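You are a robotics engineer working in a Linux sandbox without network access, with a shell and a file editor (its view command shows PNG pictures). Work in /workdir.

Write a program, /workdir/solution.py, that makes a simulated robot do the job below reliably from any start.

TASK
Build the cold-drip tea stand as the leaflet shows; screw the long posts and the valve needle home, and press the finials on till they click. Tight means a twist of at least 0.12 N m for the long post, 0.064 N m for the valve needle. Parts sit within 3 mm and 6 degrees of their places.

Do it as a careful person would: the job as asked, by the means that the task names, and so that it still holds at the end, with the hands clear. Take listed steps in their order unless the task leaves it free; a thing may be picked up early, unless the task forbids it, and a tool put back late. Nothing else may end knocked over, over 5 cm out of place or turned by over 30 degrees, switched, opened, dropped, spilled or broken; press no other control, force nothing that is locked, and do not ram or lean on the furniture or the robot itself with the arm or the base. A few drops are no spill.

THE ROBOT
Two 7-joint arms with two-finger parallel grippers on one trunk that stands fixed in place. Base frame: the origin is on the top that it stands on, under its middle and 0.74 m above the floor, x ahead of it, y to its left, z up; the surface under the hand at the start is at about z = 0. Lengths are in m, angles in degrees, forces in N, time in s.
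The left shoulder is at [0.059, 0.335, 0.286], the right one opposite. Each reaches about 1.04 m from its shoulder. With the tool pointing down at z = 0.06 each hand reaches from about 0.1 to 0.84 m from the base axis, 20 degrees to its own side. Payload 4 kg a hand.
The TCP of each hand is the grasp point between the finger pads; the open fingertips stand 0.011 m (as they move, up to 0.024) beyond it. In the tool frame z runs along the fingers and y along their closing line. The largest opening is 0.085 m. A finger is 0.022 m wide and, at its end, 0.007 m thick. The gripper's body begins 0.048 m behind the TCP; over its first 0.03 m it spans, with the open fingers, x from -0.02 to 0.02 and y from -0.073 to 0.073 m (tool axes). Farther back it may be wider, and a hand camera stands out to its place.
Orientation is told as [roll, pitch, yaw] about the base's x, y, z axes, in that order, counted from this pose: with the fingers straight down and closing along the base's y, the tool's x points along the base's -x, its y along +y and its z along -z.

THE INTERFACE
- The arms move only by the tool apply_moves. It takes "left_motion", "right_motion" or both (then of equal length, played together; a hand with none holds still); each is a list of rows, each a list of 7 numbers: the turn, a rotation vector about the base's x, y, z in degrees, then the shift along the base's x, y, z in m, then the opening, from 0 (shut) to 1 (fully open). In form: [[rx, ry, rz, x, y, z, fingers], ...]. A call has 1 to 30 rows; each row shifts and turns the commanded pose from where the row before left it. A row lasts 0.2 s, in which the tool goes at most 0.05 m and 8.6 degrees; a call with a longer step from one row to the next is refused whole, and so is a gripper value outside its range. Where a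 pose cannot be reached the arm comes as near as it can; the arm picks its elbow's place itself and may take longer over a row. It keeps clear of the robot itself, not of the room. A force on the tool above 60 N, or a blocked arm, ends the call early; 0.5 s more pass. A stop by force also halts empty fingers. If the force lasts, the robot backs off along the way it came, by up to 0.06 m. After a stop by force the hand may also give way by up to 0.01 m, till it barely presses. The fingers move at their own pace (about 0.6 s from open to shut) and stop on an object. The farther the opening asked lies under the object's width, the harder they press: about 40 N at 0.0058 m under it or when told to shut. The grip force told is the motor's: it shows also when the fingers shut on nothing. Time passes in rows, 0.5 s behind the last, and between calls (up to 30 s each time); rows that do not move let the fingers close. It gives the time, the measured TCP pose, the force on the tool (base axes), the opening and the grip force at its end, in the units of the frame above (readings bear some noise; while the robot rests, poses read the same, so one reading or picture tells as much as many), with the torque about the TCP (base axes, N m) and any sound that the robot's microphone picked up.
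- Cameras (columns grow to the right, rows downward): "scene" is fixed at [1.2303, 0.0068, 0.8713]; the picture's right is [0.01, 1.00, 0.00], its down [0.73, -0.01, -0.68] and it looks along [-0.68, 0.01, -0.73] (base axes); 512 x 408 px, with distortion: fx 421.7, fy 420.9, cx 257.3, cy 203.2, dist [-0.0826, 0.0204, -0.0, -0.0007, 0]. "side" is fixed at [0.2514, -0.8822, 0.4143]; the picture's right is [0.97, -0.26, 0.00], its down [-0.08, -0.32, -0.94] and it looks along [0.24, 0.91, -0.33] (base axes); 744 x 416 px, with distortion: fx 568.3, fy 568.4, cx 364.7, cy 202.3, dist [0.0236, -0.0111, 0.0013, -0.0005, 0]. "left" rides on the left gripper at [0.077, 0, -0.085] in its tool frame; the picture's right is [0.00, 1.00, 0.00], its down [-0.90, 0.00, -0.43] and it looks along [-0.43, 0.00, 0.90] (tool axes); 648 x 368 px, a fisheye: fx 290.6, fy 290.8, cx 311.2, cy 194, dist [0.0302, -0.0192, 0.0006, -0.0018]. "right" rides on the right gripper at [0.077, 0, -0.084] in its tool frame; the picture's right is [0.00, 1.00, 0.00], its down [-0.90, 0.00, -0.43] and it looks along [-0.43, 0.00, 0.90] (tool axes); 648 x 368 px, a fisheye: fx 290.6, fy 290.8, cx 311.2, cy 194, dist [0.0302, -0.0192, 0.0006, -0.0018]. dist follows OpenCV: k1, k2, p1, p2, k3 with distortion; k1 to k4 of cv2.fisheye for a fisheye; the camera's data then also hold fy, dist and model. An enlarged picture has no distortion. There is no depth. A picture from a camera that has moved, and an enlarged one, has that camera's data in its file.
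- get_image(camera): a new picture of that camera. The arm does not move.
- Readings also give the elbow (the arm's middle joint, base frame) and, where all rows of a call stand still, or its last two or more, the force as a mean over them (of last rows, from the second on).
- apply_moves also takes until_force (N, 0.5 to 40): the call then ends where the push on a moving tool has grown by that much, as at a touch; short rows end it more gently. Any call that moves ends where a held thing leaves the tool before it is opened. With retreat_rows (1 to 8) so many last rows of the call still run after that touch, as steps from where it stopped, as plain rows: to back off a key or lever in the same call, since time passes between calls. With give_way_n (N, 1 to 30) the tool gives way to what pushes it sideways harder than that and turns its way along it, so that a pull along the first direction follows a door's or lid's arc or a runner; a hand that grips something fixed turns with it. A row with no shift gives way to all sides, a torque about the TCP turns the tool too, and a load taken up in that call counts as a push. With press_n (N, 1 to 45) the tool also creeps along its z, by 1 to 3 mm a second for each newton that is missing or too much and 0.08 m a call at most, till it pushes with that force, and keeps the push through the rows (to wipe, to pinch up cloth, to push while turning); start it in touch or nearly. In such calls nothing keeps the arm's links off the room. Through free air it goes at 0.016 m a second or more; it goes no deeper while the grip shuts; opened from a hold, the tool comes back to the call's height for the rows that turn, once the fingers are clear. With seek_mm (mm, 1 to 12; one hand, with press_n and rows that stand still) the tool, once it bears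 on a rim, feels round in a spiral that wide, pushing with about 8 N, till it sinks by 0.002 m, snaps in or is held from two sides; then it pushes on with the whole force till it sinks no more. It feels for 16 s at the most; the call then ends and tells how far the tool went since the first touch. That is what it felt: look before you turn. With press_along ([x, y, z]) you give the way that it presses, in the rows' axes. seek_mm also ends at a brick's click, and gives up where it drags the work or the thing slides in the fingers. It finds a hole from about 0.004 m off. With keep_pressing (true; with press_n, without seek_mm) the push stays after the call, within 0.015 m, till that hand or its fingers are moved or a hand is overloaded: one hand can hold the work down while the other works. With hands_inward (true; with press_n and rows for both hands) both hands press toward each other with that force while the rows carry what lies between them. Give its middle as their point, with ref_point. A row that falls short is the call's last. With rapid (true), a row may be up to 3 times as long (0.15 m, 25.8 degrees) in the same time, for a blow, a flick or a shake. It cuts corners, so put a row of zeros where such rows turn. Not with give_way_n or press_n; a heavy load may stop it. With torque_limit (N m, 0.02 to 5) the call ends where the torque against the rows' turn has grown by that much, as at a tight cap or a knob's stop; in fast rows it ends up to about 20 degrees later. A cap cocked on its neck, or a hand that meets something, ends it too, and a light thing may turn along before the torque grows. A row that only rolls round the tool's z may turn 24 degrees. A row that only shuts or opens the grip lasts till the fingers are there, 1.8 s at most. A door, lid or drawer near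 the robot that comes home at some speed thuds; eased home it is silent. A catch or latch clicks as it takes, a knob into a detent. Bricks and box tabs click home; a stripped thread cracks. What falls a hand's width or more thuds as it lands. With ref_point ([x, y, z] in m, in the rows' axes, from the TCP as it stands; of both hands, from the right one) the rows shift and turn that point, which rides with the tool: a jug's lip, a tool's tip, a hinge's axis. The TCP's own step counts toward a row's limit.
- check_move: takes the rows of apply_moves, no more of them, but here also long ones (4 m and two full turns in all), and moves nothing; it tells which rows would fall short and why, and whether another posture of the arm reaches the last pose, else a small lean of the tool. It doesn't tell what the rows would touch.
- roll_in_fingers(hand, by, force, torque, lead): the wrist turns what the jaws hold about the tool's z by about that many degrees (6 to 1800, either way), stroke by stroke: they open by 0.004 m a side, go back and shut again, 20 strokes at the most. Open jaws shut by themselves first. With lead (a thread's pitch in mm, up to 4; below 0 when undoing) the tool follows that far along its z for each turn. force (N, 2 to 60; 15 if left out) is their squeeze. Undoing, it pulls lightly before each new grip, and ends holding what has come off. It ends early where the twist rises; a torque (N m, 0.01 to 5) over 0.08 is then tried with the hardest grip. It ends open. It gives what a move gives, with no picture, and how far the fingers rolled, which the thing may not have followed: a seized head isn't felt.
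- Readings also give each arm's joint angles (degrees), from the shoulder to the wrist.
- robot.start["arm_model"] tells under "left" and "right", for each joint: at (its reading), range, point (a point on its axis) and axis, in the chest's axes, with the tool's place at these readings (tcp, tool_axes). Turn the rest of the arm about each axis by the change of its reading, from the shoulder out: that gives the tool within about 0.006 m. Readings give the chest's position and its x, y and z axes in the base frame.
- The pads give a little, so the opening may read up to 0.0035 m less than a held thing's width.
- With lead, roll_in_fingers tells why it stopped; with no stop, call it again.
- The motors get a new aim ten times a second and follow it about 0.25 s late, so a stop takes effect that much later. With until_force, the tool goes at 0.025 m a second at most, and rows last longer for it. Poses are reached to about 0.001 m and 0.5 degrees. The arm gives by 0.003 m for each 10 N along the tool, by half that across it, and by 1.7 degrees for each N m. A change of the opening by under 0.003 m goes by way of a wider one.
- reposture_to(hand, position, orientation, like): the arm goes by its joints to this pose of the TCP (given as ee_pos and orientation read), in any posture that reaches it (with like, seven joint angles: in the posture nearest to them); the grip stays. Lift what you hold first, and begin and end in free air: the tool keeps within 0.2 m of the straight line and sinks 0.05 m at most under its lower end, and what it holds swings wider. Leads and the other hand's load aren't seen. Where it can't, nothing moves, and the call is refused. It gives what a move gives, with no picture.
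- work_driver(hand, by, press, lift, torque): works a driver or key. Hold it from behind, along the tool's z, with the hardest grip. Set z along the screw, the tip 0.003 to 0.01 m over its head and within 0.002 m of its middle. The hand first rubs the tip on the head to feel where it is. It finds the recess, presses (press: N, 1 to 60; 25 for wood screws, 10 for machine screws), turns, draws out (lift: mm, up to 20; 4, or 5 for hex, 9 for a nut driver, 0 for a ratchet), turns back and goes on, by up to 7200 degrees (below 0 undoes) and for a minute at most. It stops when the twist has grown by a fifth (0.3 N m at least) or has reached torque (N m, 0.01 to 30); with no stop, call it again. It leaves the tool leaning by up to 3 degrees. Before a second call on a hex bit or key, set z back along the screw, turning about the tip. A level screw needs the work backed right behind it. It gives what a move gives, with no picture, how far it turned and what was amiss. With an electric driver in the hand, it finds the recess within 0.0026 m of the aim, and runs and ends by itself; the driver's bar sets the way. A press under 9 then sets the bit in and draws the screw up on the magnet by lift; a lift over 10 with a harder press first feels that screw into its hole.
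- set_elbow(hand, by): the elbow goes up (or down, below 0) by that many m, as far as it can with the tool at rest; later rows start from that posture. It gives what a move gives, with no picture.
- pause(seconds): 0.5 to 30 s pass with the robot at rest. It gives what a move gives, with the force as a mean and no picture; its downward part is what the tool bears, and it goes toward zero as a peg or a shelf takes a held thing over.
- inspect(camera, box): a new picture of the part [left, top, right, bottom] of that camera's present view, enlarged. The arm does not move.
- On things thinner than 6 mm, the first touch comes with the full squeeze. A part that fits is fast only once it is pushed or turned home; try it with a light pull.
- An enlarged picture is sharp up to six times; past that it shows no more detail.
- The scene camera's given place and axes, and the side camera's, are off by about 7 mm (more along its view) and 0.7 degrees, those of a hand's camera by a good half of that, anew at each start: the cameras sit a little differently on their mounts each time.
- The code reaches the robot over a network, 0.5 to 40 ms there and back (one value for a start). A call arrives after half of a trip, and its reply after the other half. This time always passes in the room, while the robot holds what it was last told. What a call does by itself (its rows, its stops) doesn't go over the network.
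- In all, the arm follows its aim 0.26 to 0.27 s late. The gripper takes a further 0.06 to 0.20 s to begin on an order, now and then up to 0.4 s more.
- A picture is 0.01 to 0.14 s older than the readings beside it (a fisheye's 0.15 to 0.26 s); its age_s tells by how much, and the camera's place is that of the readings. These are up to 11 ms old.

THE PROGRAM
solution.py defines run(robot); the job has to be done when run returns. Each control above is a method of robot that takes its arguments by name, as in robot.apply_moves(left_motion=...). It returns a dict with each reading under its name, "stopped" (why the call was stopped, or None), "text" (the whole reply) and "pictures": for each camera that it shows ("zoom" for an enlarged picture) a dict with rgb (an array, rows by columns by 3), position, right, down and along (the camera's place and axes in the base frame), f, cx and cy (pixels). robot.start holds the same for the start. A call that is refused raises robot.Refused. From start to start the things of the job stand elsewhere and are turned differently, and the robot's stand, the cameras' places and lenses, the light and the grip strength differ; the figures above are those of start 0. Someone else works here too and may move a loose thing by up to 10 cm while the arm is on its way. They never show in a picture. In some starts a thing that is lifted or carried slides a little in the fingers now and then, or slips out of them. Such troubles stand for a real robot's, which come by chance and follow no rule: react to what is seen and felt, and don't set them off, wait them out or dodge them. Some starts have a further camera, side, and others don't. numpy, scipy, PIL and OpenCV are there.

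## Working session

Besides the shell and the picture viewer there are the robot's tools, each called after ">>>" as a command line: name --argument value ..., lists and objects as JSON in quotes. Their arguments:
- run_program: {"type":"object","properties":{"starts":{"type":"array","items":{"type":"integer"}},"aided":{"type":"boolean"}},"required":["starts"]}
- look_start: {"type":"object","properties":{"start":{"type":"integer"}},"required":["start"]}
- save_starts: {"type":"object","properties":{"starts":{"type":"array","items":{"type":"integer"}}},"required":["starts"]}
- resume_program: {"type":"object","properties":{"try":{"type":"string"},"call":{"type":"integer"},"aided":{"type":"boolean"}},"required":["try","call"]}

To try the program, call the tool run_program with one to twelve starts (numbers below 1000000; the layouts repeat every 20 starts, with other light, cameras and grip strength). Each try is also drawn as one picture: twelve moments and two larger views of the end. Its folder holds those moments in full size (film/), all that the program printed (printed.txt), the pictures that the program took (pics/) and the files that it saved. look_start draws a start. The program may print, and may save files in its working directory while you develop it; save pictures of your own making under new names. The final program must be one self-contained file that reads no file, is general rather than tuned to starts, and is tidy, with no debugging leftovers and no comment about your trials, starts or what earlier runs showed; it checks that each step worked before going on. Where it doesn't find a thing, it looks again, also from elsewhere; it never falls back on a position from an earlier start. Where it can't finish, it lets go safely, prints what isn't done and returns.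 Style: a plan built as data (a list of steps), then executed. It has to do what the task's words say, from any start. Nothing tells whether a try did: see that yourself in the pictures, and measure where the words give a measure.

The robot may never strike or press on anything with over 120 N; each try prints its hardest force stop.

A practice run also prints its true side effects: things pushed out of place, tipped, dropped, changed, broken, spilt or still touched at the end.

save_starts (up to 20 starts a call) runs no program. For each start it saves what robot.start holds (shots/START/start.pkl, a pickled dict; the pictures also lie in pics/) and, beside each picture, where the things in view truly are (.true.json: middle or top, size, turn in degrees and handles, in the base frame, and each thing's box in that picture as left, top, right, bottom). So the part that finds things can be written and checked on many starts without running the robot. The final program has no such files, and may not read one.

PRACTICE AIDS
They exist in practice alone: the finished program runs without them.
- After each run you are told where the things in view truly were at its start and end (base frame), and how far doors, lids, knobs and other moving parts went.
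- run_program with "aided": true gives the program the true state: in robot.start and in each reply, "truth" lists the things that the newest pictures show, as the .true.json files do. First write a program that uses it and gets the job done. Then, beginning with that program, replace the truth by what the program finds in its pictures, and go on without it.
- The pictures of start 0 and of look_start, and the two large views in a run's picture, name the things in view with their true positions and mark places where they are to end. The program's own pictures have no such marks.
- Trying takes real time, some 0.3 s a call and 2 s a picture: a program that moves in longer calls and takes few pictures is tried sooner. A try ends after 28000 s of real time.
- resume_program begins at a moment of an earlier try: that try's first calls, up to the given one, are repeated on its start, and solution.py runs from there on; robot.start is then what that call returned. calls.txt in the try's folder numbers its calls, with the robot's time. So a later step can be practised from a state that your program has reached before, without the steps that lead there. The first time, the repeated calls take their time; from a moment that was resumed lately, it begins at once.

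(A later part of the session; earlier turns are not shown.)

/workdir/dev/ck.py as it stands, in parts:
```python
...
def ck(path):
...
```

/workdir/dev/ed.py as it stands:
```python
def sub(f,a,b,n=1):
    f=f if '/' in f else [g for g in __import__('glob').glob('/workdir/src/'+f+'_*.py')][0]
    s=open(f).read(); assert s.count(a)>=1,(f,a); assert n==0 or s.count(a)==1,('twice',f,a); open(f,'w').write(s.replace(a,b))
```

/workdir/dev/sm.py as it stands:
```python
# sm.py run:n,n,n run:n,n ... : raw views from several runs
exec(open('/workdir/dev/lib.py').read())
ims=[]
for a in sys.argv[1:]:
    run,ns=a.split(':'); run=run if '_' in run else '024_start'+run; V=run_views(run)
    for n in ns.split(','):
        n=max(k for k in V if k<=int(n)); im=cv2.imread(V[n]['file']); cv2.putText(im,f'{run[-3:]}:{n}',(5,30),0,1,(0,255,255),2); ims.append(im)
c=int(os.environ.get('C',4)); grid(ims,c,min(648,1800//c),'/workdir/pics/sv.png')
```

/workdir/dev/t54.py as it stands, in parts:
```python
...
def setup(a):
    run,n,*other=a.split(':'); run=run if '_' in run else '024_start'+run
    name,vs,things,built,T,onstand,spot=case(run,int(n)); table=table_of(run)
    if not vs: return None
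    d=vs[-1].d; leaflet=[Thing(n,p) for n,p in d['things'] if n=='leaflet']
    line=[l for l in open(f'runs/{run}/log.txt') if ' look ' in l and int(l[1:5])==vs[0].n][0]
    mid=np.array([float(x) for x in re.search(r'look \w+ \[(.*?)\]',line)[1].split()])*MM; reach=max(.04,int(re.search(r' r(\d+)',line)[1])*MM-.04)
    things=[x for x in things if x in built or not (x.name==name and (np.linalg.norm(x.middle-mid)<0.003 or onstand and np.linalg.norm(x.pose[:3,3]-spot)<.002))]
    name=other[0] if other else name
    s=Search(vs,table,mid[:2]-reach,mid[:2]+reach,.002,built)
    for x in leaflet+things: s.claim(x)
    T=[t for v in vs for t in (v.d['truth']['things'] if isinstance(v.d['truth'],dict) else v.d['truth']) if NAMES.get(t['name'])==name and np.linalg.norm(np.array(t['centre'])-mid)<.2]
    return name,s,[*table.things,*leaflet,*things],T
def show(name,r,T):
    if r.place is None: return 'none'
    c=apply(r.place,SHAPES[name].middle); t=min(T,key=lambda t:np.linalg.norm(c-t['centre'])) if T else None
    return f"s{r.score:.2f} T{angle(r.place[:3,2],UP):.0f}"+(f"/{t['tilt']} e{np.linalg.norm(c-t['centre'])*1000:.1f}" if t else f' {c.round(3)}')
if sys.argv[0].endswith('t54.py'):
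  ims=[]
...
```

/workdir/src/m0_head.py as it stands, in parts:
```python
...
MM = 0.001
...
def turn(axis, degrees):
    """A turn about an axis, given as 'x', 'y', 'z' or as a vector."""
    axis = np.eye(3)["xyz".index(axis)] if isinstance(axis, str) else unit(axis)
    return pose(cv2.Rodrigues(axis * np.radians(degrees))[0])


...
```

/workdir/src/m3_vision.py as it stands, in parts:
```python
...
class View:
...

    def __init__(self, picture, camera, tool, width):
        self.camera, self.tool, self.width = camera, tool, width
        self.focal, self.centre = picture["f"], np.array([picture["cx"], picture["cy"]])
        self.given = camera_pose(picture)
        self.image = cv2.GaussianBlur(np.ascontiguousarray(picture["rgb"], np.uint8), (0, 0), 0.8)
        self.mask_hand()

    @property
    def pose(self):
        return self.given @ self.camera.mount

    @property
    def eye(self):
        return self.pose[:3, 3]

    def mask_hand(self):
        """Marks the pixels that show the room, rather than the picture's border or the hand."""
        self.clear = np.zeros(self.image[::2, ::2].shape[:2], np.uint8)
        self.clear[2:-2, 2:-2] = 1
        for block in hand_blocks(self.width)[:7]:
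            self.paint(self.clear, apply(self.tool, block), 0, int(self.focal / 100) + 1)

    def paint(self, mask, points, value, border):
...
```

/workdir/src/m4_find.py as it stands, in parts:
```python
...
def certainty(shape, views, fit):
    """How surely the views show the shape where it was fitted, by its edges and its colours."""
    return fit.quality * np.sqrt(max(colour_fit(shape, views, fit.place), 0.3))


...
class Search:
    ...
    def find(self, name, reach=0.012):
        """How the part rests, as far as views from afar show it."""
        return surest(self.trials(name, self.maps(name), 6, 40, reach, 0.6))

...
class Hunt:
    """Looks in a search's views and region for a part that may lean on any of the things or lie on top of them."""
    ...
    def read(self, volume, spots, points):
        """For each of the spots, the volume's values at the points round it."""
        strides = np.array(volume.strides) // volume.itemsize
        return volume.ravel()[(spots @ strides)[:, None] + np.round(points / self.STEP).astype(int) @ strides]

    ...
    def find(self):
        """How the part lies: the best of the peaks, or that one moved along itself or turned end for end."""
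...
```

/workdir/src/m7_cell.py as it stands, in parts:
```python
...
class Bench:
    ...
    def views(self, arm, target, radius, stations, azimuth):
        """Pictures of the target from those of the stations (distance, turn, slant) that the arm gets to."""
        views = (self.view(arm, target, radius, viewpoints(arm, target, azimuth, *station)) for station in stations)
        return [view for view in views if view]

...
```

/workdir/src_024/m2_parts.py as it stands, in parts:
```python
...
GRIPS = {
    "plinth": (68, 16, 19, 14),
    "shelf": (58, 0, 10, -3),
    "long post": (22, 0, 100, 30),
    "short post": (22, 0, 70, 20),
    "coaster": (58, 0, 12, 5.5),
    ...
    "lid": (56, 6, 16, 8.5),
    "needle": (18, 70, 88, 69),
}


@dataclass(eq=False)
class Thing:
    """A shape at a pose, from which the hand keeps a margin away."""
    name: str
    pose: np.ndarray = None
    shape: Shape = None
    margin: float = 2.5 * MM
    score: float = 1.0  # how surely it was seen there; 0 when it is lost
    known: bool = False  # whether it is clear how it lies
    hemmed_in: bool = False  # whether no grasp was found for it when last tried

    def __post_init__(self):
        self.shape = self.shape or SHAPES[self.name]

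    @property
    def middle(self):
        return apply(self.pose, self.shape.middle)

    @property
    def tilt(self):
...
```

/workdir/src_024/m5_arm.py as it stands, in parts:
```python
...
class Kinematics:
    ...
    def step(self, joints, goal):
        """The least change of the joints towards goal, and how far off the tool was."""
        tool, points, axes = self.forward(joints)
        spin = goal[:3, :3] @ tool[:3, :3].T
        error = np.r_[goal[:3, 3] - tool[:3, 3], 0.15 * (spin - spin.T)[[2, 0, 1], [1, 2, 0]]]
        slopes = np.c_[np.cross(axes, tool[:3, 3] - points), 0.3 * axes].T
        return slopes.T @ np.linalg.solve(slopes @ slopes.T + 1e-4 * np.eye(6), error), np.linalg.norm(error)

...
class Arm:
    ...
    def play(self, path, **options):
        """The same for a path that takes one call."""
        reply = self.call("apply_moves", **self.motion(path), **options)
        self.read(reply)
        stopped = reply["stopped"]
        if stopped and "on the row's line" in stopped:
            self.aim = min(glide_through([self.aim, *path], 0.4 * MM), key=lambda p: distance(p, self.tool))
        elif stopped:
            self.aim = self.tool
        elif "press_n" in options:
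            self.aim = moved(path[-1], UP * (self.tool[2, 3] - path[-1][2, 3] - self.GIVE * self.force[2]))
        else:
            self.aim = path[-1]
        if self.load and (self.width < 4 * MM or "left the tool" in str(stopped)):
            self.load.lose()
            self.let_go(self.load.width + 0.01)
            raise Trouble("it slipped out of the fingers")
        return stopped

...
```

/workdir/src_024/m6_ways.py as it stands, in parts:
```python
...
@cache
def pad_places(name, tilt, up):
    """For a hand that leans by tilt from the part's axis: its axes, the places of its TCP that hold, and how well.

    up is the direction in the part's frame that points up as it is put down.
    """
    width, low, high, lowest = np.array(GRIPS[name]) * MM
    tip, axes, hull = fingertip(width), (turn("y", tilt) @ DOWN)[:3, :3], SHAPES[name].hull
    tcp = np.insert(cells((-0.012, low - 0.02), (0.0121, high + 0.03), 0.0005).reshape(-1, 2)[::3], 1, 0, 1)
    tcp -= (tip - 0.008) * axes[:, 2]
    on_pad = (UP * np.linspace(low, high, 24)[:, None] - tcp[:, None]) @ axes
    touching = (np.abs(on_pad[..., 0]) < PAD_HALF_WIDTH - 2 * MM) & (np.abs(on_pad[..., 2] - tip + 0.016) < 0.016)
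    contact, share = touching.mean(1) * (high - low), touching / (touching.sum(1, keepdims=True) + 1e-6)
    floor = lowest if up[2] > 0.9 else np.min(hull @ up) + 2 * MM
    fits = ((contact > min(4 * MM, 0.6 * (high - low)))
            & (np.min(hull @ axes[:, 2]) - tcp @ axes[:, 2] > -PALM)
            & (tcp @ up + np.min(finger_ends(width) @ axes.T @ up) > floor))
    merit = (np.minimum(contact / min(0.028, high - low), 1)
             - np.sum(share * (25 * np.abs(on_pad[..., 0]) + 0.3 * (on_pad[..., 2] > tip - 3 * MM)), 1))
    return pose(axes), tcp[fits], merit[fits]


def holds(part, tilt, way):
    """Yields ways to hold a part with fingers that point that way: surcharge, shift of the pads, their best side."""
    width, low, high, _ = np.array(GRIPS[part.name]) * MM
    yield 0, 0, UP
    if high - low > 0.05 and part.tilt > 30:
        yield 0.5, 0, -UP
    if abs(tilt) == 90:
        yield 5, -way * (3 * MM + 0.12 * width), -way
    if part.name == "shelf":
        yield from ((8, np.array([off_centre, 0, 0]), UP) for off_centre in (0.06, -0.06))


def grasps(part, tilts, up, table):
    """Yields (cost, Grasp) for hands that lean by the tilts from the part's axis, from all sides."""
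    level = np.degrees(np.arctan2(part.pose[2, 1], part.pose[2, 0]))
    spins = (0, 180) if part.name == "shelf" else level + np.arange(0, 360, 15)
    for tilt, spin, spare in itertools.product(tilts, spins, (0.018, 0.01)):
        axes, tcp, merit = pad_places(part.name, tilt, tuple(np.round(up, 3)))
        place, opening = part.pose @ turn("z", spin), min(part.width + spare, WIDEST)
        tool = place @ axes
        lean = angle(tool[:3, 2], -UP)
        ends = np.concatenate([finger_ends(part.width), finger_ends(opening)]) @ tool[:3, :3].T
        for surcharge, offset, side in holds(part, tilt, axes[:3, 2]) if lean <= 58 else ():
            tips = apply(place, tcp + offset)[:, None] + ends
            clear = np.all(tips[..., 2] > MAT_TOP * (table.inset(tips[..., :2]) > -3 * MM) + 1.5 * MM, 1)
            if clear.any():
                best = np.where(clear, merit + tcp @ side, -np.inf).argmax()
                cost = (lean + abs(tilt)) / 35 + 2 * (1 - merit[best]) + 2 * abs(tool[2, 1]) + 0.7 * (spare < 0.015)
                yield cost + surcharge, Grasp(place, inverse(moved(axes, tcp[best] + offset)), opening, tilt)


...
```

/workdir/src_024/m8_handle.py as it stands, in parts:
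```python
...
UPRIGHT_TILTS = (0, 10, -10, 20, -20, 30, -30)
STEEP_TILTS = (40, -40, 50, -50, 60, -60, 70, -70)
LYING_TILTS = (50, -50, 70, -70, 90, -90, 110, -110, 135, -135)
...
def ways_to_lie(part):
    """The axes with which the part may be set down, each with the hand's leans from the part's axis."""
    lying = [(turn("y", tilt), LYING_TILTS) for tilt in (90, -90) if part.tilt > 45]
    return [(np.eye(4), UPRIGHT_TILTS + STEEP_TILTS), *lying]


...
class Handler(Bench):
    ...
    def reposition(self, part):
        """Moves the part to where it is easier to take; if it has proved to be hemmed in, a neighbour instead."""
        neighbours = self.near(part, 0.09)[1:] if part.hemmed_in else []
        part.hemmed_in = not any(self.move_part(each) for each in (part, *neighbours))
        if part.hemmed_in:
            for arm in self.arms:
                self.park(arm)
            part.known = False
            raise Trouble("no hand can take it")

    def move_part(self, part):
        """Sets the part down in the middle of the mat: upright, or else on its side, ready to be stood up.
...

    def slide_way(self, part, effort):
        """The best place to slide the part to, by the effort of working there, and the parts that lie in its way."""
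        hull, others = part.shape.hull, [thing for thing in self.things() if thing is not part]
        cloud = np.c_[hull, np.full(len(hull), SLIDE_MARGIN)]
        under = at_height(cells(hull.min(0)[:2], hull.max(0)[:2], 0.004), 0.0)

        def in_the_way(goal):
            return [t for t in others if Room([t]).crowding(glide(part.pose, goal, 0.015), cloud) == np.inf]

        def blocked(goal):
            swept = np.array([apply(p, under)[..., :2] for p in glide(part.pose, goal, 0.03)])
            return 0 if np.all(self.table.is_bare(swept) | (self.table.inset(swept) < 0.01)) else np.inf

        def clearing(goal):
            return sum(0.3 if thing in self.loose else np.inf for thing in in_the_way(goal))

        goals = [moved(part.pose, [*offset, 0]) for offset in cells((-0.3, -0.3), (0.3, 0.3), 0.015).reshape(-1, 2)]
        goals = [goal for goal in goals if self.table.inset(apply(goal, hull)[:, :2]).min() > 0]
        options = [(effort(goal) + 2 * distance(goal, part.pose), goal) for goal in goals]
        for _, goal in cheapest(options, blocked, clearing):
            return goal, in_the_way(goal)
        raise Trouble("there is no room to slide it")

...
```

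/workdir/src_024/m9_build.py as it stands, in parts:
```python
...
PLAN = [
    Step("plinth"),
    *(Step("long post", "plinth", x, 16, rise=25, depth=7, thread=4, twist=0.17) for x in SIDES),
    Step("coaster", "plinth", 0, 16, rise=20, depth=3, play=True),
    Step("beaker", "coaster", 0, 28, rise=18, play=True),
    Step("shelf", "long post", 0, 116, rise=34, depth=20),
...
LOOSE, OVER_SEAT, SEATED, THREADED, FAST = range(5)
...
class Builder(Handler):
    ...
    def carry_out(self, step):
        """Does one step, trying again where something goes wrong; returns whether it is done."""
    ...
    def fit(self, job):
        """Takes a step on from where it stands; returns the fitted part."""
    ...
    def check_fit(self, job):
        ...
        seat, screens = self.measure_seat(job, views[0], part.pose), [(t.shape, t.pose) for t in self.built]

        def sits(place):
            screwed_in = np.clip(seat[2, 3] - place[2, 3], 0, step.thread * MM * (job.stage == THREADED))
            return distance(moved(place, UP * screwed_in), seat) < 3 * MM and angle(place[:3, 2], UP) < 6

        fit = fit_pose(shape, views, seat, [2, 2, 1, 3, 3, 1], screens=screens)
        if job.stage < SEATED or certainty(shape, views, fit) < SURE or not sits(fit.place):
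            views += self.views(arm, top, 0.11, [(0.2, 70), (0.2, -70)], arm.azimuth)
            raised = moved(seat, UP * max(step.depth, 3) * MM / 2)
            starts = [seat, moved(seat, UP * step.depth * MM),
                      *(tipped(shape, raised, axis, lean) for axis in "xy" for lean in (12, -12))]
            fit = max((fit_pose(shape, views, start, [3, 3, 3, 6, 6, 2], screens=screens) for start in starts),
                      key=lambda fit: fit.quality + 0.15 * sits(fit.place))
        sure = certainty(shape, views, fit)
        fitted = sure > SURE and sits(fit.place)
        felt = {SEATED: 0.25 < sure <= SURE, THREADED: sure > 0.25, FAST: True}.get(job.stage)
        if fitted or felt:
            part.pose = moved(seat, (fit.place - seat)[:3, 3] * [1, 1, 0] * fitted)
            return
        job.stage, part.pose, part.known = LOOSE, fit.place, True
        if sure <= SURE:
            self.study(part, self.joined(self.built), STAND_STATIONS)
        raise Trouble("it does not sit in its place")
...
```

```bash
cd /workdir; cat > /tmp/e.py <<'E'
exec(open('/workdir/dev/ed.py').read())
sub('m9','''[(0.2, 70), (0.2, -70)]''','''[(0.2, 70, 20), (0.2, -70, 20)]''')
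sub('m9','''        sure = certainty(shape, views, fit)
        fitted =''','''        may_be_empty_seat = job.stage < SEATED and sits(fit.place) and fit.quality < 0.7
        sure = 0.0 if may_be_empty_seat else certainty(shape, views, fit)
        fitted =''')
E
python3 /tmp/e.py; cat dev/t50.py; cat dev/t48.py | head -30; python3 dev/sm.py 267:738,741,744,772 023_start257:583,586,589,592
```

```text
# how often a part that lies in the gutter (or anywhere) can be grasped
exec(open('/workdir/dev/ck.py').read())
rng=np.random.default_rng(0); paths=sorted(glob.glob('runs/02[12]_start*/ck*.pkl')); res={}
def feasible(b,part):
    room=b.room(b.arms[0],without=part); room=Room([t for t in room.things if t.name!='joint'])
    for lie,tilts in ways_to_lie(part):
        for c,g in sorted(grasps(part,tilts,lie[2,:3],b.table),key=lambda x:x[0]):
            if min(a.model.strain(g.tool)+a.model.strain(moved(g.tool,UP*STANDOFF)) for a in b.arms)==np.inf: continue
            cloud,poses=tool_cloud(g.opening),column(g.tool,STANDOFF)
            if room.crowding(poses,cloud)<np.inf and min(part.shape.gap(apply(inverse(part.pose)@p,cloud[:,:3])).min() for p in poses)>=0: return True
    return False
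mode=sys.argv[1]; n=0
while n<int(sys.argv[2]):
    path=paths[rng.integers(len(paths))]; k=int(path.split('/ck')[1][:2])
    if k>=17 or PLAN[k].part in('shelf','coaster','lid','spreader'): continue
    b=ck(path); part=[p for p in b.loose if p.name==PLAN[k].part][0]; L=b.leaflet.pose; b.leaflet.margin=float(os.environ.get('M',6))*MM
    for _ in range(300):
        tilt={'strainer':76,'needle':85}.get(part.name,90)
        if mode=='gutter':
            xy=apply(L,[rng.uniform(-.2,.2),-.153,0])[:2]-unit(L[:2,1])*rng.uniform(0,.08); yaw=heading(L)+rng.choice([0,180])+rng.normal()*15
        else: xy=part.middle[:2]+rng.normal(size=2)*.07; yaw=rng.uniform(0,360)
        floor=MAT_TOP*(b.table.inset(xy)>0)
        if mode=='gutter' and floor or not b.table.bears(xy): continue
        P=settled(part.shape,standing([*xy,0],yaw)@turn('y',tilt)@shift(*-part.shape.middle),floor); pts=apply(P,part.shape.hull)
        if all(t.shape.gap(apply(inverse(t.pose),pts)).min()>-.6*MM for t in b.things()+b.table.things if t is not part): break
    else: continue
    part.pose=P; n+=1; b.loose=[part] if os.environ.get('ALONE') else b.loose
    res.setdefault(part.name,[]).append(feasible(b,part))
print(mode,{k:f'{sum(v)}/{len(v)}' for k,v in sorted(res.items())},sum(sum(v) for v in res.values()),n)
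# dry-run a step after the part was found somewhere odd
exec(open('/workdir/dev/ck.py').read())
for key in sys.argv[1:]:
    path=sorted(glob.glob(f'runs/023_start{key}/ck*.pkl'))[-1]; b=ck(path); b.done=PLAN[:len(b.done)]; step=PLAN[len(b.done)]
    part=[p for p in b.loose if p.name==step.part][0]
    V=run_views('023_start'+key); d=list(V.values())[-1]
    for p in b.loose:
        for n,q in d['things'][:len(d['things'])-d['built']]:
            if n==p.name and p.name!=step.part and sum(x.name==n for x in b.loose)==1: p.pose=q
    part.pose=pickle.load(open(f'/tmp/pose{key}.pkl','rb')) if os.path.exists(f'/tmp/pose{key}.pkl') else [q for n,q in d['things'] if n==step.part][0]
    part.known,part.score=True,.7
    n=len(b.views(b.arms[0],b.joined(b.built).middle,.2,STAND_STATIONS,b.arms[0].azimuth))
    ATTEMPTS=2; t=time.time(); print(key,step.part,'stand views',n,b.carry_out(step),*b.log,f'{time.time()-t:.0f}s',flush=True)
```

View /workdir/pics/sv.png

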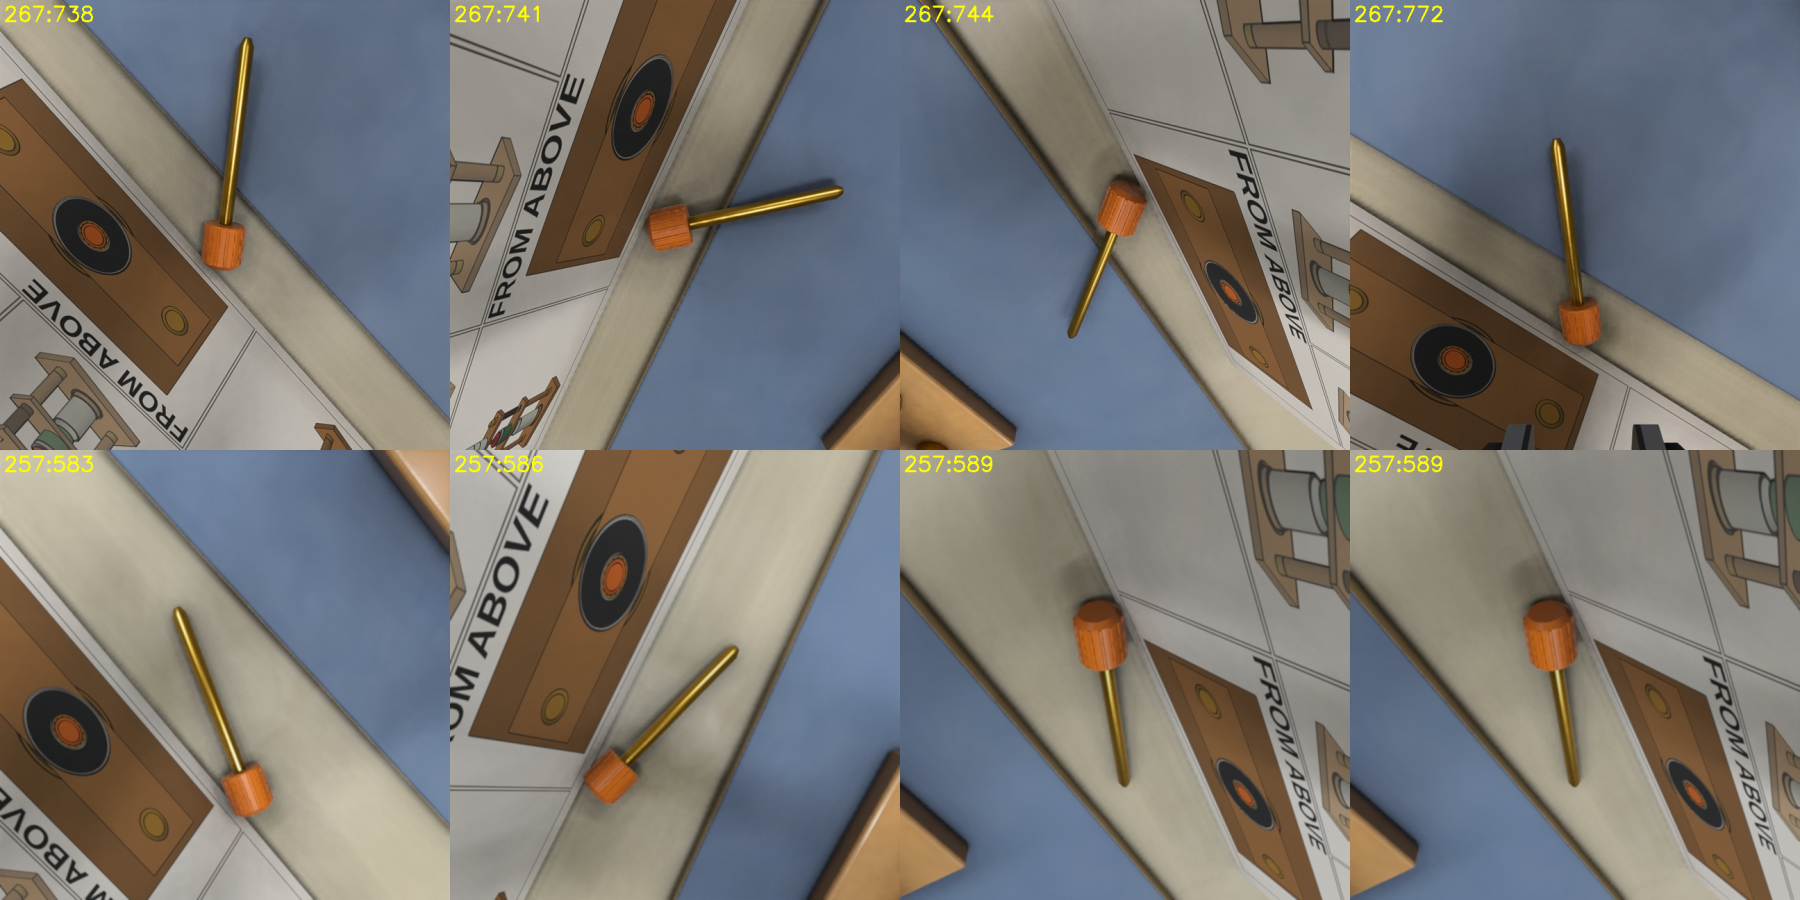

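```bash
cd /workdir; cat dev/ck.py; cat dev/fake.py; cat src/m2b_hand.py; grep -n "GRIPS" src/*.py
```

```text
# load a checkpoint offline: b = ck('runs/X/ckNN_n.pkl')
exec(open('/workdir/dev/fake.py').read().split("if __name__")[0])
def ck(path):
    class L(pickle.Unpickler):
        def persistent_load(s,i): return None if i[0] in('view','robot') else globals()[i[1]] if i[0]=='class' else SHAPES[i[1]]
    d=L(open(path,'rb')).load(); i=int(path.split('start')[1].split('/')[0])%20
    R=Fake(i); b=Dry(R,i); b.__dict__.update(d); b.log=['']
    if hasattr(b.table,'mat'): b.table.top=b.table.mat; b.table.foot=0.0; b.table.height=MAT_TOP
    for a in b.arms:
        a.robot=R; R.K[a.hand]=a.model; R.q[a.hand]=a.joints.copy(); R.cmd[a.hand]=a.aim.copy()
    return b
def explain(room,model,joints,start,goal,cloud,then=(),n=12):
    cruise = CRUISE - min(np.min(cloud[:, :3] @ p[2, :3]) for p in (start, goal))
    ends = [min(room.clearance([p], cloud), default=room.FAR) - 2 * MM for p in (start, goal)]
    print('  route',np.degrees(joints).round(),start[:3,3],start[:3,2],'->',goal[:3,3],goal[:3,2],'ends',np.round(ends,4))
    for k,(spin,path) in enumerate(itertools.islice(ways(start,goal,cruise),n)):
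        post=model.trace(joints,[*path,*then])
        if post is None:
            m=max(j for j in range(len(path)+len(then)) if model.trace(joints,[*path,*then][:j]) is not None)
            print('   ',k,round(spin),'stuck',m,'of',len(path),'+',len(then),np.degrees(([joints]+model.trace(joints,[*path,*then][:m]))[-1]).round()); continue
        points = np.array([apply(p, cloud[:, :3]) for p in [start,*path]]); safe=.015
        for end, gap in zip((points[0], points[-1]), ends): safe = np.minimum(safe, gap + 0.2 * np.linalg.norm(points - end, axis=2))
        bones = np.array([model.bones(j) for j in post[::2] + post[-1:]]); out=[]
        for th in room.things:
            rr=Room([th]); g=[x for _,x in rr.gaps(points,cloud[:,3]+safe)]; gb=[x for _,x in rr.gaps(bones,.055,extra=.04)]
            if g and g[0]<0: out.append(f'{th.name} {g[0]*1000:.1f}')
            if gb and gb[0]<0: out.append(f'bone:{th.name} {gb[0]*1000:.1f}')
        print('   ',k,round(spin),out)
def watch(limit=2,n=12):
    _r=Room.route; cnt=[0]
    def route(s,model,joints,start,goal,cloud,then=(),accept=None):
        r=_r(s,model,joints,start,goal,cloud,then,accept)
        if not r:
            explain(s,model,joints,start,goal,cloud,then,n); cnt[0]+=1
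            if cnt[0]>=limit: sys.exit()
        return r
    Room.route=route
# the planner against a kinematic stand-in for the robot
exec(open('/workdir/dev/lib.py').read())
import time
SC=pickle.load(open('/workdir/dev/scenes.pkl','rb'))
class Fake:
    Refused=RuntimeError
    def __init__(s,i):
        s.start=pickle.load(open(f'/workdir/shots/{i}/start.pkl','rb'))
        s.K={h:Kinematics(s.start,h) for h in HANDS}; s.q={h:np.radians(s.start[h+'_joint angles']) for h in HANDS}
        s.cmd={h:s.K[h].forward(s.q[h])[0] for h in HANDS}; s.w={h:.085 for h in HANDS}; s.part=0; s.turned=0; s.stops=0; s.q7=[]; s.t=0; s.n=0; s.rep=0
        s.start.update(s.reply()); s.floor=None
    def reply(s,stopped=None):
        r=dict(stopped=stopped,text='',clock=s.t); s.n+=1
        for h in HANDS:
            T=s.K[h].forward(s.q[h])[0]
            r.update({h+'_ee_pos':T[:3,3],h+'_orientation':Rotation.from_matrix((T@DOWN)[:3,:3]).as_euler('xyz',degrees=True),h+'_joint angles':np.degrees(s.q[h]),h+'_grip_width':s.w[h],h+'_force':[0,0,0],h+'_torque':[0,0,0],h+'_gripper_force':0})
        return r
    def apply_moves(s,left_motion=None,right_motion=None,until_force=None,rapid=False,press_n=None,torque_limit=None,**kw):
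        h='left' if left_motion else 'right'; rows=left_motion or right_motion; assert len(rows)<=30
        for r in rows:
            assert np.linalg.norm(r[3:6])<=.05 and np.linalg.norm(r[:3])<=(25.8 if rapid else 8.6),r
            nxt=nudged(s.cmd[h],np.r_[r[3:6],np.radians(r[:3])])
            if until_force and 0<-r[5]<0.0021 and r is rows[-2 if len(rows)>1 else -1] and r[6]==0: return s.reply("on the row's line")
            if torque_limit:
                if s.turned>1200 and abs(r[2])>1: s.stops+=1; s.turned*=s.stops%2; return s.reply('the torque grew')
                s.turned+=-r[2]; s.q7.append(np.degrees(s.q[h][6]))
            s.cmd[h]=nxt; s.t+=max(.2,np.linalg.norm(r[3:6])/.025 if until_force else 0)
            for _ in range(4): s.q[h]=np.clip(s.q[h]+s.K[h].step(s.q[h],s.cmd[h])[0],*np.radians(s.start["arm_model"][h]["range"]).T)
            s.w[h]=max(r[6]*.085,s.part if r[6]==0 else 0)
        s.t+=.5
        if os.environ.get('Q'): print('   ',h,len(rows),'rapid' if rapid else '',torque_limit or '',np.degrees(s.q[h]).round(),(s.cmd[h][:3,3]*1000).round(),round(distance(s.cmd[h],s.K[h].forward(s.q[h])[0])*1000))
        r=s.reply(); r['heard']='snap'
        return r
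    def check_move(s,**kw): return dict(text='ok')
    def reposture_to(s,hand,position,orientation,like):
        s.q[hand]=np.radians(like); s.cmd[hand]=s.K[hand].forward(s.q[hand])[0]; s.t+=4; s.rep+=1; return s.reply()
def look(s,point,radius): s.robot.pics=getattr(s.robot,'pics',0)+1; return 'view'
Arm.look=look
class Dry(Builder):
    def __init__(s,robot,i,spin=None):
        super().__init__(robot); s.robot=robot; s.i=i; s.log=[]; s.spin=spin
    def get_bearings(s,names):
        for arm in s.arms: arm.rise_to(.37)
        n=len(s.overview(0)); d=SC[s.i]
        T=Table.__new__(Table); T.__dict__.update(d['table']); T.top=T.mat; T.foot=0.0; T.height=MAT_TOP; T.things=[Thing("table", np.eye(4), margin=0.0), Thing("mat", T.mat, Shape(Solid(rod(1, -20, MAT_TOP / MM), ("mat",), core=T.half / MM)), margin=0.0)]
        c=T.outline[:,0]; T.inward=unit(np.roll(c,-1,0)-c)[:,::-1]*[-1,1]; T.edges=np.sum(c*T.inward,1)
        s.table=T; s.leaflet=Thing('leaflet',d['leaflet'],margin=6*MM)
        P=[p for k,p in d['parts'] if k=='plinth'][0]
        s.log.append(f'views {n}')
        for arm in s.arms: s.calibrate_on(arm,Thing('plinth',P),FAR_STATIONS)
        s.loose=[Thing(k,p) for k,p in d['parts']]
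        for t in s.loose:
            t.known=t.tilt<6 and t.name!='finial'
            T.account_for(t)
            if t.name=='needle': s.fixtures.append(Thing("holder", standing(t.pose[:3, 3])))
            if s.spin is not None and 80<t.tilt<100 or s.spin is not None and t.tilt==76: t.pose=tipped(t.shape,t.pose,'z',s.spin)
    def calibrate_on(s,arm,plinth,stations):
        n=len(s.views(arm, plinth.pose[:3, 3], 0.14, stations, heading(arm.home @ DOWN))); s.log[-1]+=f' c{n}'; return n>1
    def confirm(s,arm,part): arm.look(0,0); s.robot.part=part.width; return True
    def search(s,views,*a,**k):
        if len(views)<3: s.log.append(f'(study {len(views)})')
        class S:
            def study(_,*a,**k): return Rest(s.studying.pose,score=.9)
        return S()
    def study(s,part,*a): s.studying=part; super().study(part,*a)
    def measure_load(s,arm,view): pass
    def measure_seat(s,job,view,place): return moved(s.built[0].pose@job.step.seat,UP*job.step.thread*MM*(job.stage<FAST))
    def take_stock(s,*a): raise RuntimeError('stock')
    def take_hold(s,arm,part,grasp):
        c=min(s.room(arm,without=part).clearance(column(grasp.tool,STANDOFF),tool_cloud(grasp.opening)),default=.02)
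        r=super().take_hold(arm,part,grasp)
        s.log.append(f"{part.name[:5]}:{arm.hand[0].upper()}{grasp.tilt or ''}"+('' if grasp.opening-part.width>.012 or grasp.opening==WIDEST else 'n')+('' if r else '?'))
        if VERB: print(part.name,arm.hand,grasp.tilt,'held',(grasp.held[:3,3]*1000).round(1),'clear',round(c*1000,1),np.degrees(arm.joints).round())
        return r
    def room_inward(s,arm,start):
        r=super().room_inward(arm,start); w=s.table.off_the_brink(arm.load.middle[:2])[1]
        if w>0.02 or r.any(): s.log[-1]+=f'<{np.linalg.norm(r)*100:.0f}/{w*100:.0f}>'
        return r
    def room_to_turn(s,*a):
        r=super().room_to_turn(*a)
        if r!=[-296,296]: s.log.append(f'(span {r})')
        return r
    def slide_way(s,*a):
        t=time.time(); g,b=super().slide_way(*a); s.log.append(f'(slide {g[:2,3].round(3)} {[x.name for x in b]} {time.time()-t:.1f}s)'); return g,b
    def set_down(s,arm,targets):
        part=arm.load; super().set_down(arm,targets); s.log.append(f'(down T{part.tilt:.0f})')
def fit_pose(shape,views,start,*a,**k): return Fit(start,1.0,1.0)
def certainty(*a): return 1.0
VERB=os.environ.get('V')
if __name__=='__main__':
  for a in sys.argv[1:]:
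    i=int(a); t=time.time(); R=Fake(i); b=Dry(R,i,float(os.environ['SPIN']) if 'SPIN' in os.environ else None)
    for step in PLAN:
        if not b.carry_out(step): b.log.append('FAILED '+step.part); break
    b.finish(); print(i,*b.log,f'| robot {R.t:.0f}s calls {R.n} pics {R.pics} rep {R.rep} q7 {min(R.q7,default=0):.0f}..{max(R.q7,default=0):.0f} cpu {time.time()-t:.0f}s',flush=True)
# ---------------------------------------------------------------- the hand

DOWN = pose(np.diag([-1.0, 1.0, -1.0]))
WIDEST = 0.085
PAD_HALF_WIDTH = 0.011
PALM = 0.043


def fingertip(width):
    """How far the fingertips stand beyond the TCP at this opening."""
    return np.sqrt(0.05715 ** 2 - (width / 2 - 0.005) ** 2) - 0.0321


def finger_ends(width):
    """The corners of the fingers' ends in the tool's frame."""
    return np.array([(x, side * (width / 2 + y), fingertip(width)) for x in (-PAD_HALF_WIDTH, PAD_HALF_WIDTH)
                     for y in (0, 7 * MM) for side in (-1, 1)])


def hand_blocks(width):
    """Convex blocks (corner lists, tool frame) that make up the hand: two fingers first, then the rest."""
    y, tip, shut = width / 2 / MM, fingertip(width) / MM, 1 - width / WIDEST

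    def prism(low, high, outline, side=1):
        return np.array([(x, side * b, c) for x in (low, high) for b, c in outline]) * MM

    def box(low, high, half, top, bottom):
        return prism(low, high, [(-half, top), (half, top), (half, bottom), (-half, bottom)])

    def barrel(radius, top, bottom):
        return np.array([(radius * np.cos(a), radius * np.sin(a), z)
                         for a in np.arange(12) * np.pi / 6 for z in (top, bottom)]) * MM

    finger = [(y, tip), (y + 7, tip), (y + 14, tip - 30), (y, tip - 38)]
    knuckle = [(y, tip - 38), (y + 14, tip - 30), (y + 32, tip - 47), (y + 32, tip - 56), (y + 2, tip - 50)]
    link = [(y + 2, tip - 46), (y + 32, tip - 52), (70 - 7 * shut, -90 + 24 * shut), (30, -92), (8, -76)]
    return [*(prism(-half, half, outline, side) for half, outline in ((11, finger), (14, knuckle), (19.5, link))
              for side in (-1, 1)),
            box(-22, 22, 20, -50, -90), box(-37, 37, 38, -70, -100), barrel(39, -85, -230), barrel(50, -230, -355),
            box(35, 90, 22, -83, -125), box(35, 82, 46, -122, -158), box(-59, -30, 16, -68, -112)]


@cache
def hand_cloud(millimetres):
    """Balls (x, y, z, radius) over the hand's surface at this opening."""
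    balls = []
    for k, block in enumerate(hand_blocks(millimetres * MM)):
        spacing, radius = np.array((4, 0) if k < 2 else (9, 2) if k < 7 else (30, 8) if k == 9 else (16, 5)) * MM
        shares = np.array([(i, j, 16 - i - j) for i in range(17) for j in range(17 - i)]) / 16
        faces = (shares @ block[ConvexHull(block).simplices]).reshape(-1, 3)
        points = thinned(np.concatenate([block, faces]), spacing)
        balls.append(np.c_[points, np.full(len(points), radius)])
    return np.concatenate(balls)


def tool_cloud(width, shape=None, held=None):
    """Balls over the hand and over a part that it holds at the pose held (in the tool's frame)."""
    hand = hand_cloud(round(width / MM))
    if shape is None:
        return hand
    points = apply(held, shape.hull)
    return np.concatenate([hand, np.c_[points, np.zeros(len(points))]])


src/m2_parts.py:41:GRIPS = {
src/m2_parts.py:87:        return GRIPS[self.name][0] * MM
src/m2_parts.py:92:        return UP * np.mean(GRIPS[self.name][1:3]) * MM
src/m6_ways.py:133:    width, low, high, lowest = np.array(GRIPS[name]) * MM
src/m6_ways.py:151:    width, low, high, _ = np.array(GRIPS[part.name]) * MM
src/m7_cell.py:179:                   if t is not part and t.name in GRIPS and np.linalg.norm(t.middle - part.middle) < 0.2]
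```

```bash
cd /workdir; cat > /tmp/e.py <<'E'
exec(open('/workdir/dev/ed.py').read())
sub('m2','''    "needle": (18, 70, 88, 69),
}
''','''    "needle": (18, 70, 88, 69),
}
SHAFTS = {"needle": (6, 38, 56, 0)}  # the same for a thinner stretch by which a part that lies can be moved
''')
sub('m2','''    hemmed_in: bool = False  # whether no grasp was found for it when last tried
''','''    hemmed_in: bool = False  # whether no grasp was found for it when last tried
    by_shaft: bool = False  # whether it is being moved by its shaft
''')
sub('m2','''    @property
    def width(self):
        return GRIPS[self.name][0] * MM
''','''    @property
    def grip(self):
        return (SHAFTS if self.by_shaft else GRIPS)[self.name]

    @property
    def width(self):
        return self.grip[0] * MM
''')
sub('m2','np.mean(GRIPS[self.name][1:3])','np.mean(self.grip[1:3])')
sub('m6','def pad_places(name, tilt, up):','def pad_places(name, grip, tilt, up):')
sub('m6','np.array(GRIPS[name]) * MM','np.array(grip) * MM')
sub('m6','np.array(GRIPS[part.name]) * MM','np.array(part.grip) * MM')
sub('m6','pad_places(part.name, tilt,','pad_places(part.name, part.grip, tilt,')
sub('m6','''    if abs(tilt) == 90:
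''','''    if abs(tilt) == 90 and not part.by_shaft:
''')
sub('m5','self.load and (self.width < 4 * MM or','self.load and (self.width < min(4 * MM, self.load.width / 4) or')
sub('m8','''    lying = [(turn("y", tilt), LYING_TILTS) for tilt in (90, -90) if part.tilt > 45]
    return [(np.eye(4), UPRIGHT_TILTS + STEEP_TILTS), *lying]
''','''    lying = [(turn("y", tilt), LYING_TILTS) for tilt in (90, -90) if part.tilt > 45]
    return lying if part.name == "needle" else [(np.eye(4), UPRIGHT_TILTS + STEEP_TILTS), *lying]
''')
sub('m8','''        part.hemmed_in = not any(self.move_part(each) for each in (part, *neighbours))
''','''        part.hemmed_in = not any(self.move_part(each) or self.move_by_shaft(each) for each in (part, *neighbours))
''')
sub('m8','''    def slide_way(self, part, effort):''','''    def move_by_shaft(self, part):
        """The same for a part that has a shaft to be taken by."""
        part.by_shaft = part.name in SHAFTS
        try:
            return part.by_shaft and self.move_part(part)
        finally:
            part.by_shaft = False

    def slide_way(self, part, effort):''')
E
python3 /tmp/e.py; cat > dev/t56.py <<'E'
# dry-run a step after the part was found by the hunt: run:n
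exec(open('/workdir/dev/t54.py').read().split("if sys.argv[0]")[0])
out={}
for a in sys.argv[1:]:
    name,s,solids,T=setup(a); r=Hunt(s,name,solids).find(); d=s.views[-1].d
    run=a.split(':')[0]; run=run if '_' in run else '024_start'+run
    out[a]=(run,name,r.place,d['things'],d['built']); print(a,name,show(name,r,T),flush=True)
pickle.dump(out,open('/tmp/hunted.pkl','wb'))
E
cat > dev/t57.py <<'E'
exec(open('/workdir/dev/ck.py').read())
H=pickle.load(open('/tmp/hunted.pkl','rb'))
for key in sys.argv[1:] or H:
    run,name,place,things,nb=H[key]
    path=glob.glob(f'runs/{run}/ck{nb:02d}*.pkl')[0]; b=ck(path); b.done=PLAN[:len(b.done)]; step=PLAN[len(b.done)]
    b.leaflet.margin=4*MM
    for p in b.loose:
        for n,q in things[:len(things)-nb]:
            if n==p.name and p.name!=name and sum(x.name==n for x in b.loose)==1: p.pose=q
    twins=[p for p in b.loose if p.name==name]; part=twins[0]
    for t in twins[1:]: b.loose.remove(t)
    part.pose=place; part.known,part.score=True,.7
    ATTEMPTS=2; t=time.time(); print(key,step.part,f'T{part.tilt:.0f}',b.carry_out(step),*b.log,f'{time.time()-t:.0f}s',flush=True)
E
OMP_NUM_THREADS=1 python3 dev/t56.py 267:735 023_start257:580 271:341 256:530 252:276 256:400 243:317 254:147 023_start241:350; (OMP_NUM_THREADS=1 python3 dev/t57.py 267:735 271:341 256:530 252:276 > /tmp/a.txt 2>&1 & OMP_NUM_THREADS=1 python3 dev/t57.py 023_start257:580 256:400 243:317 254:147 023_start241:350 > /tmp/b.txt 2>&1; wait); cat /tmp/a.txt /tmp/b.txt
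```

```text
267:735 needle s0.64 T96 [0.452 0.181 0.015]
023_start257:580 needle s0.66 T83 [0.422 0.214 0.006]
271:341 dripper s0.69 T120/121 e1.1
256:530 strainer s0.52 T111/112 e0.3
252:276 beaker s0.46 T0/0 e0.9
256:400 beaker s0.46 T16/16 e0.9
243:317 shelf s0.68 T26/26 e1.0
254:147 long post s0.65 T0/0 e0.7
023_start241:350 strainer s0.65 T162/162 e1.5
Traceback (most recent call last):
  File "/workdir/dev/t57.py", line 13, in <module>
    ATTEMPTS=2; t=time.time(); print(key,step.part,f'T{part.tilt:.0f}',b.carry_out(step),*b.log,f'{time.time()-t:.0f}s',flush=True)
                                                                       ~~~~~~~~~~~^^^^^^
  File "/workdir/src/m9_build.py", line 76, in carry_out
    part = self.fit(self.job) if step.on else self.lay_plinth()
           ~~~~~~~~^^^^^^^^^^
  File "/workdir/src/m9_build.py", line 131, in fit
    self.fetch(job)
    ~~~~~~~~~~^^^^^
  File "/workdir/src/m9_build.py", line 165, in fetch
    or self.choose_grasp(parts, tilts, seats, rise))
       ~~~~~~~~~~~~~~~~~^^^^^^^^^^^^^^^^^^^^^^^^^^^
  File "/workdir/src/m8_handle.py", line 71, in choose_grasp
    for cost, grasp in grasps(part, tilts, targets[0][1][2, :3], self.table):
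                       ~~~~~~^^^^^^^^^^^^^^^^^^^^^^^^^^^^^^^^^^^^^^^^^^^^^^^
  File "/workdir/src/m6_ways.py", line 173, in grasps
    clear = np.all(tips[..., 2] > MAT_TOP * (table.inset(tips[..., :2]) > -3 * MM) + 1.5 * MM, 1)
                                             ~~~~~~~~~~~^^^^^^^^^^^^^^^
  File "/workdir/src/m4_find.py", line 99, in inset
    return np.min(self.half - np.abs((xy - self.mat[:2, 3]) @ self.mat[:2, :2]), -1)
                                           ^^^^^^^^
AttributeError: 'Table' object has no attribute 'mat'
023_start257:580 needle T83 True  needl:L-90n (down T90) needl:R-70 needl:L 15s
Traceback (most recent call last):
  File "/workdir/dev/t57.py", line 13, in <module>
    ATTEMPTS=2; t=time.time(); print(key,step.part,f'T{part.tilt:.0f}',b.carry_out(step),*b.log,f'{time.time()-t:.0f}s',flush=True)
                                                                       ~~~~~~~~~~~^^^^^^
  File "/workdir/src/m9_build.py", line 76, in carry_out
    part = self.fit(self.job) if step.on else self.lay_plinth()
           ~~~~~~~~^^^^^^^^^^
  File "/workdir/src/m9_build.py", line 131, in fit
    self.fetch(job)
    ~~~~~~~~~~^^^^^
  File "/workdir/src/m9_build.py", line 165, in fetch
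    or self.choose_grasp(parts, tilts, seats, rise))
       ~~~~~~~~~~~~~~~~~^^^^^^^^^^^^^^^^^^^^^^^^^^^
  File "/workdir/src/m8_handle.py", line 71, in choose_grasp
    for cost, grasp in grasps(part, tilts, targets[0][1][2, :3], self.table):
                       ~~~~~~^^^^^^^^^^^^^^^^^^^^^^^^^^^^^^^^^^^^^^^^^^^^^^^
  File "/workdir/src/m6_ways.py", line 173, in grasps
    clear = np.all(tips[..., 2] > MAT_TOP * (table.inset(tips[..., :2]) > -3 * MM) + 1.5 * MM, 1)
                                             ~~~~~~~~~~~^^^^^^^^^^^^^^^
  File "/workdir/src/m4_find.py", line 99, in inset
    return np.min(self.half - np.abs((xy - self.mat[:2, 3]) @ self.mat[:2, :2]), -1)
                                           ^^^^^^^^
AttributeError: 'Table' object has no attribute 'mat'
```

```bash
cd /workdir; sed -i "s/^    if hasattr(b.table,'mat'): b.table.top=.*/    if not hasattr(b.table,'mat'): b.table.mat=b.table.top/" dev/ck.py; (OMP_NUM_THREADS=1 python3 dev/t57.py 267:735 271:341 256:530 252:276 > /tmp/a.txt 2>&1 & OMP_NUM_THREADS=1 python3 dev/t57.py 256:400 243:317 254:147 023_start241:350 > /tmp/b.txt 2>&1; wait); cat /tmp/a.txt /tmp/b.txt
```

```text
267:735 needle T96 True  needl:R-90 (down T90) needl:R70 needl:L 23s
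271:341 dripper T120 True  dripp:R-110 (down T90) dripp:L40 (down T0) dripp:L 16s
256:530 strainer T111 True  strai:R-135 (down T90) strai:R50n (down T0) strai:L 10s
252:276 beaker T0 True  beake:L 1s
256:400 beaker T16 True  beake:R 2s
243:317 shelf T26 True  shelf:L 1s
254:147 long post T0 True  long :L 1s
023_start241:350 strainer T162 True  strai:R-135 (down T90) strai:R50n (down T0) strai:L 8s
```

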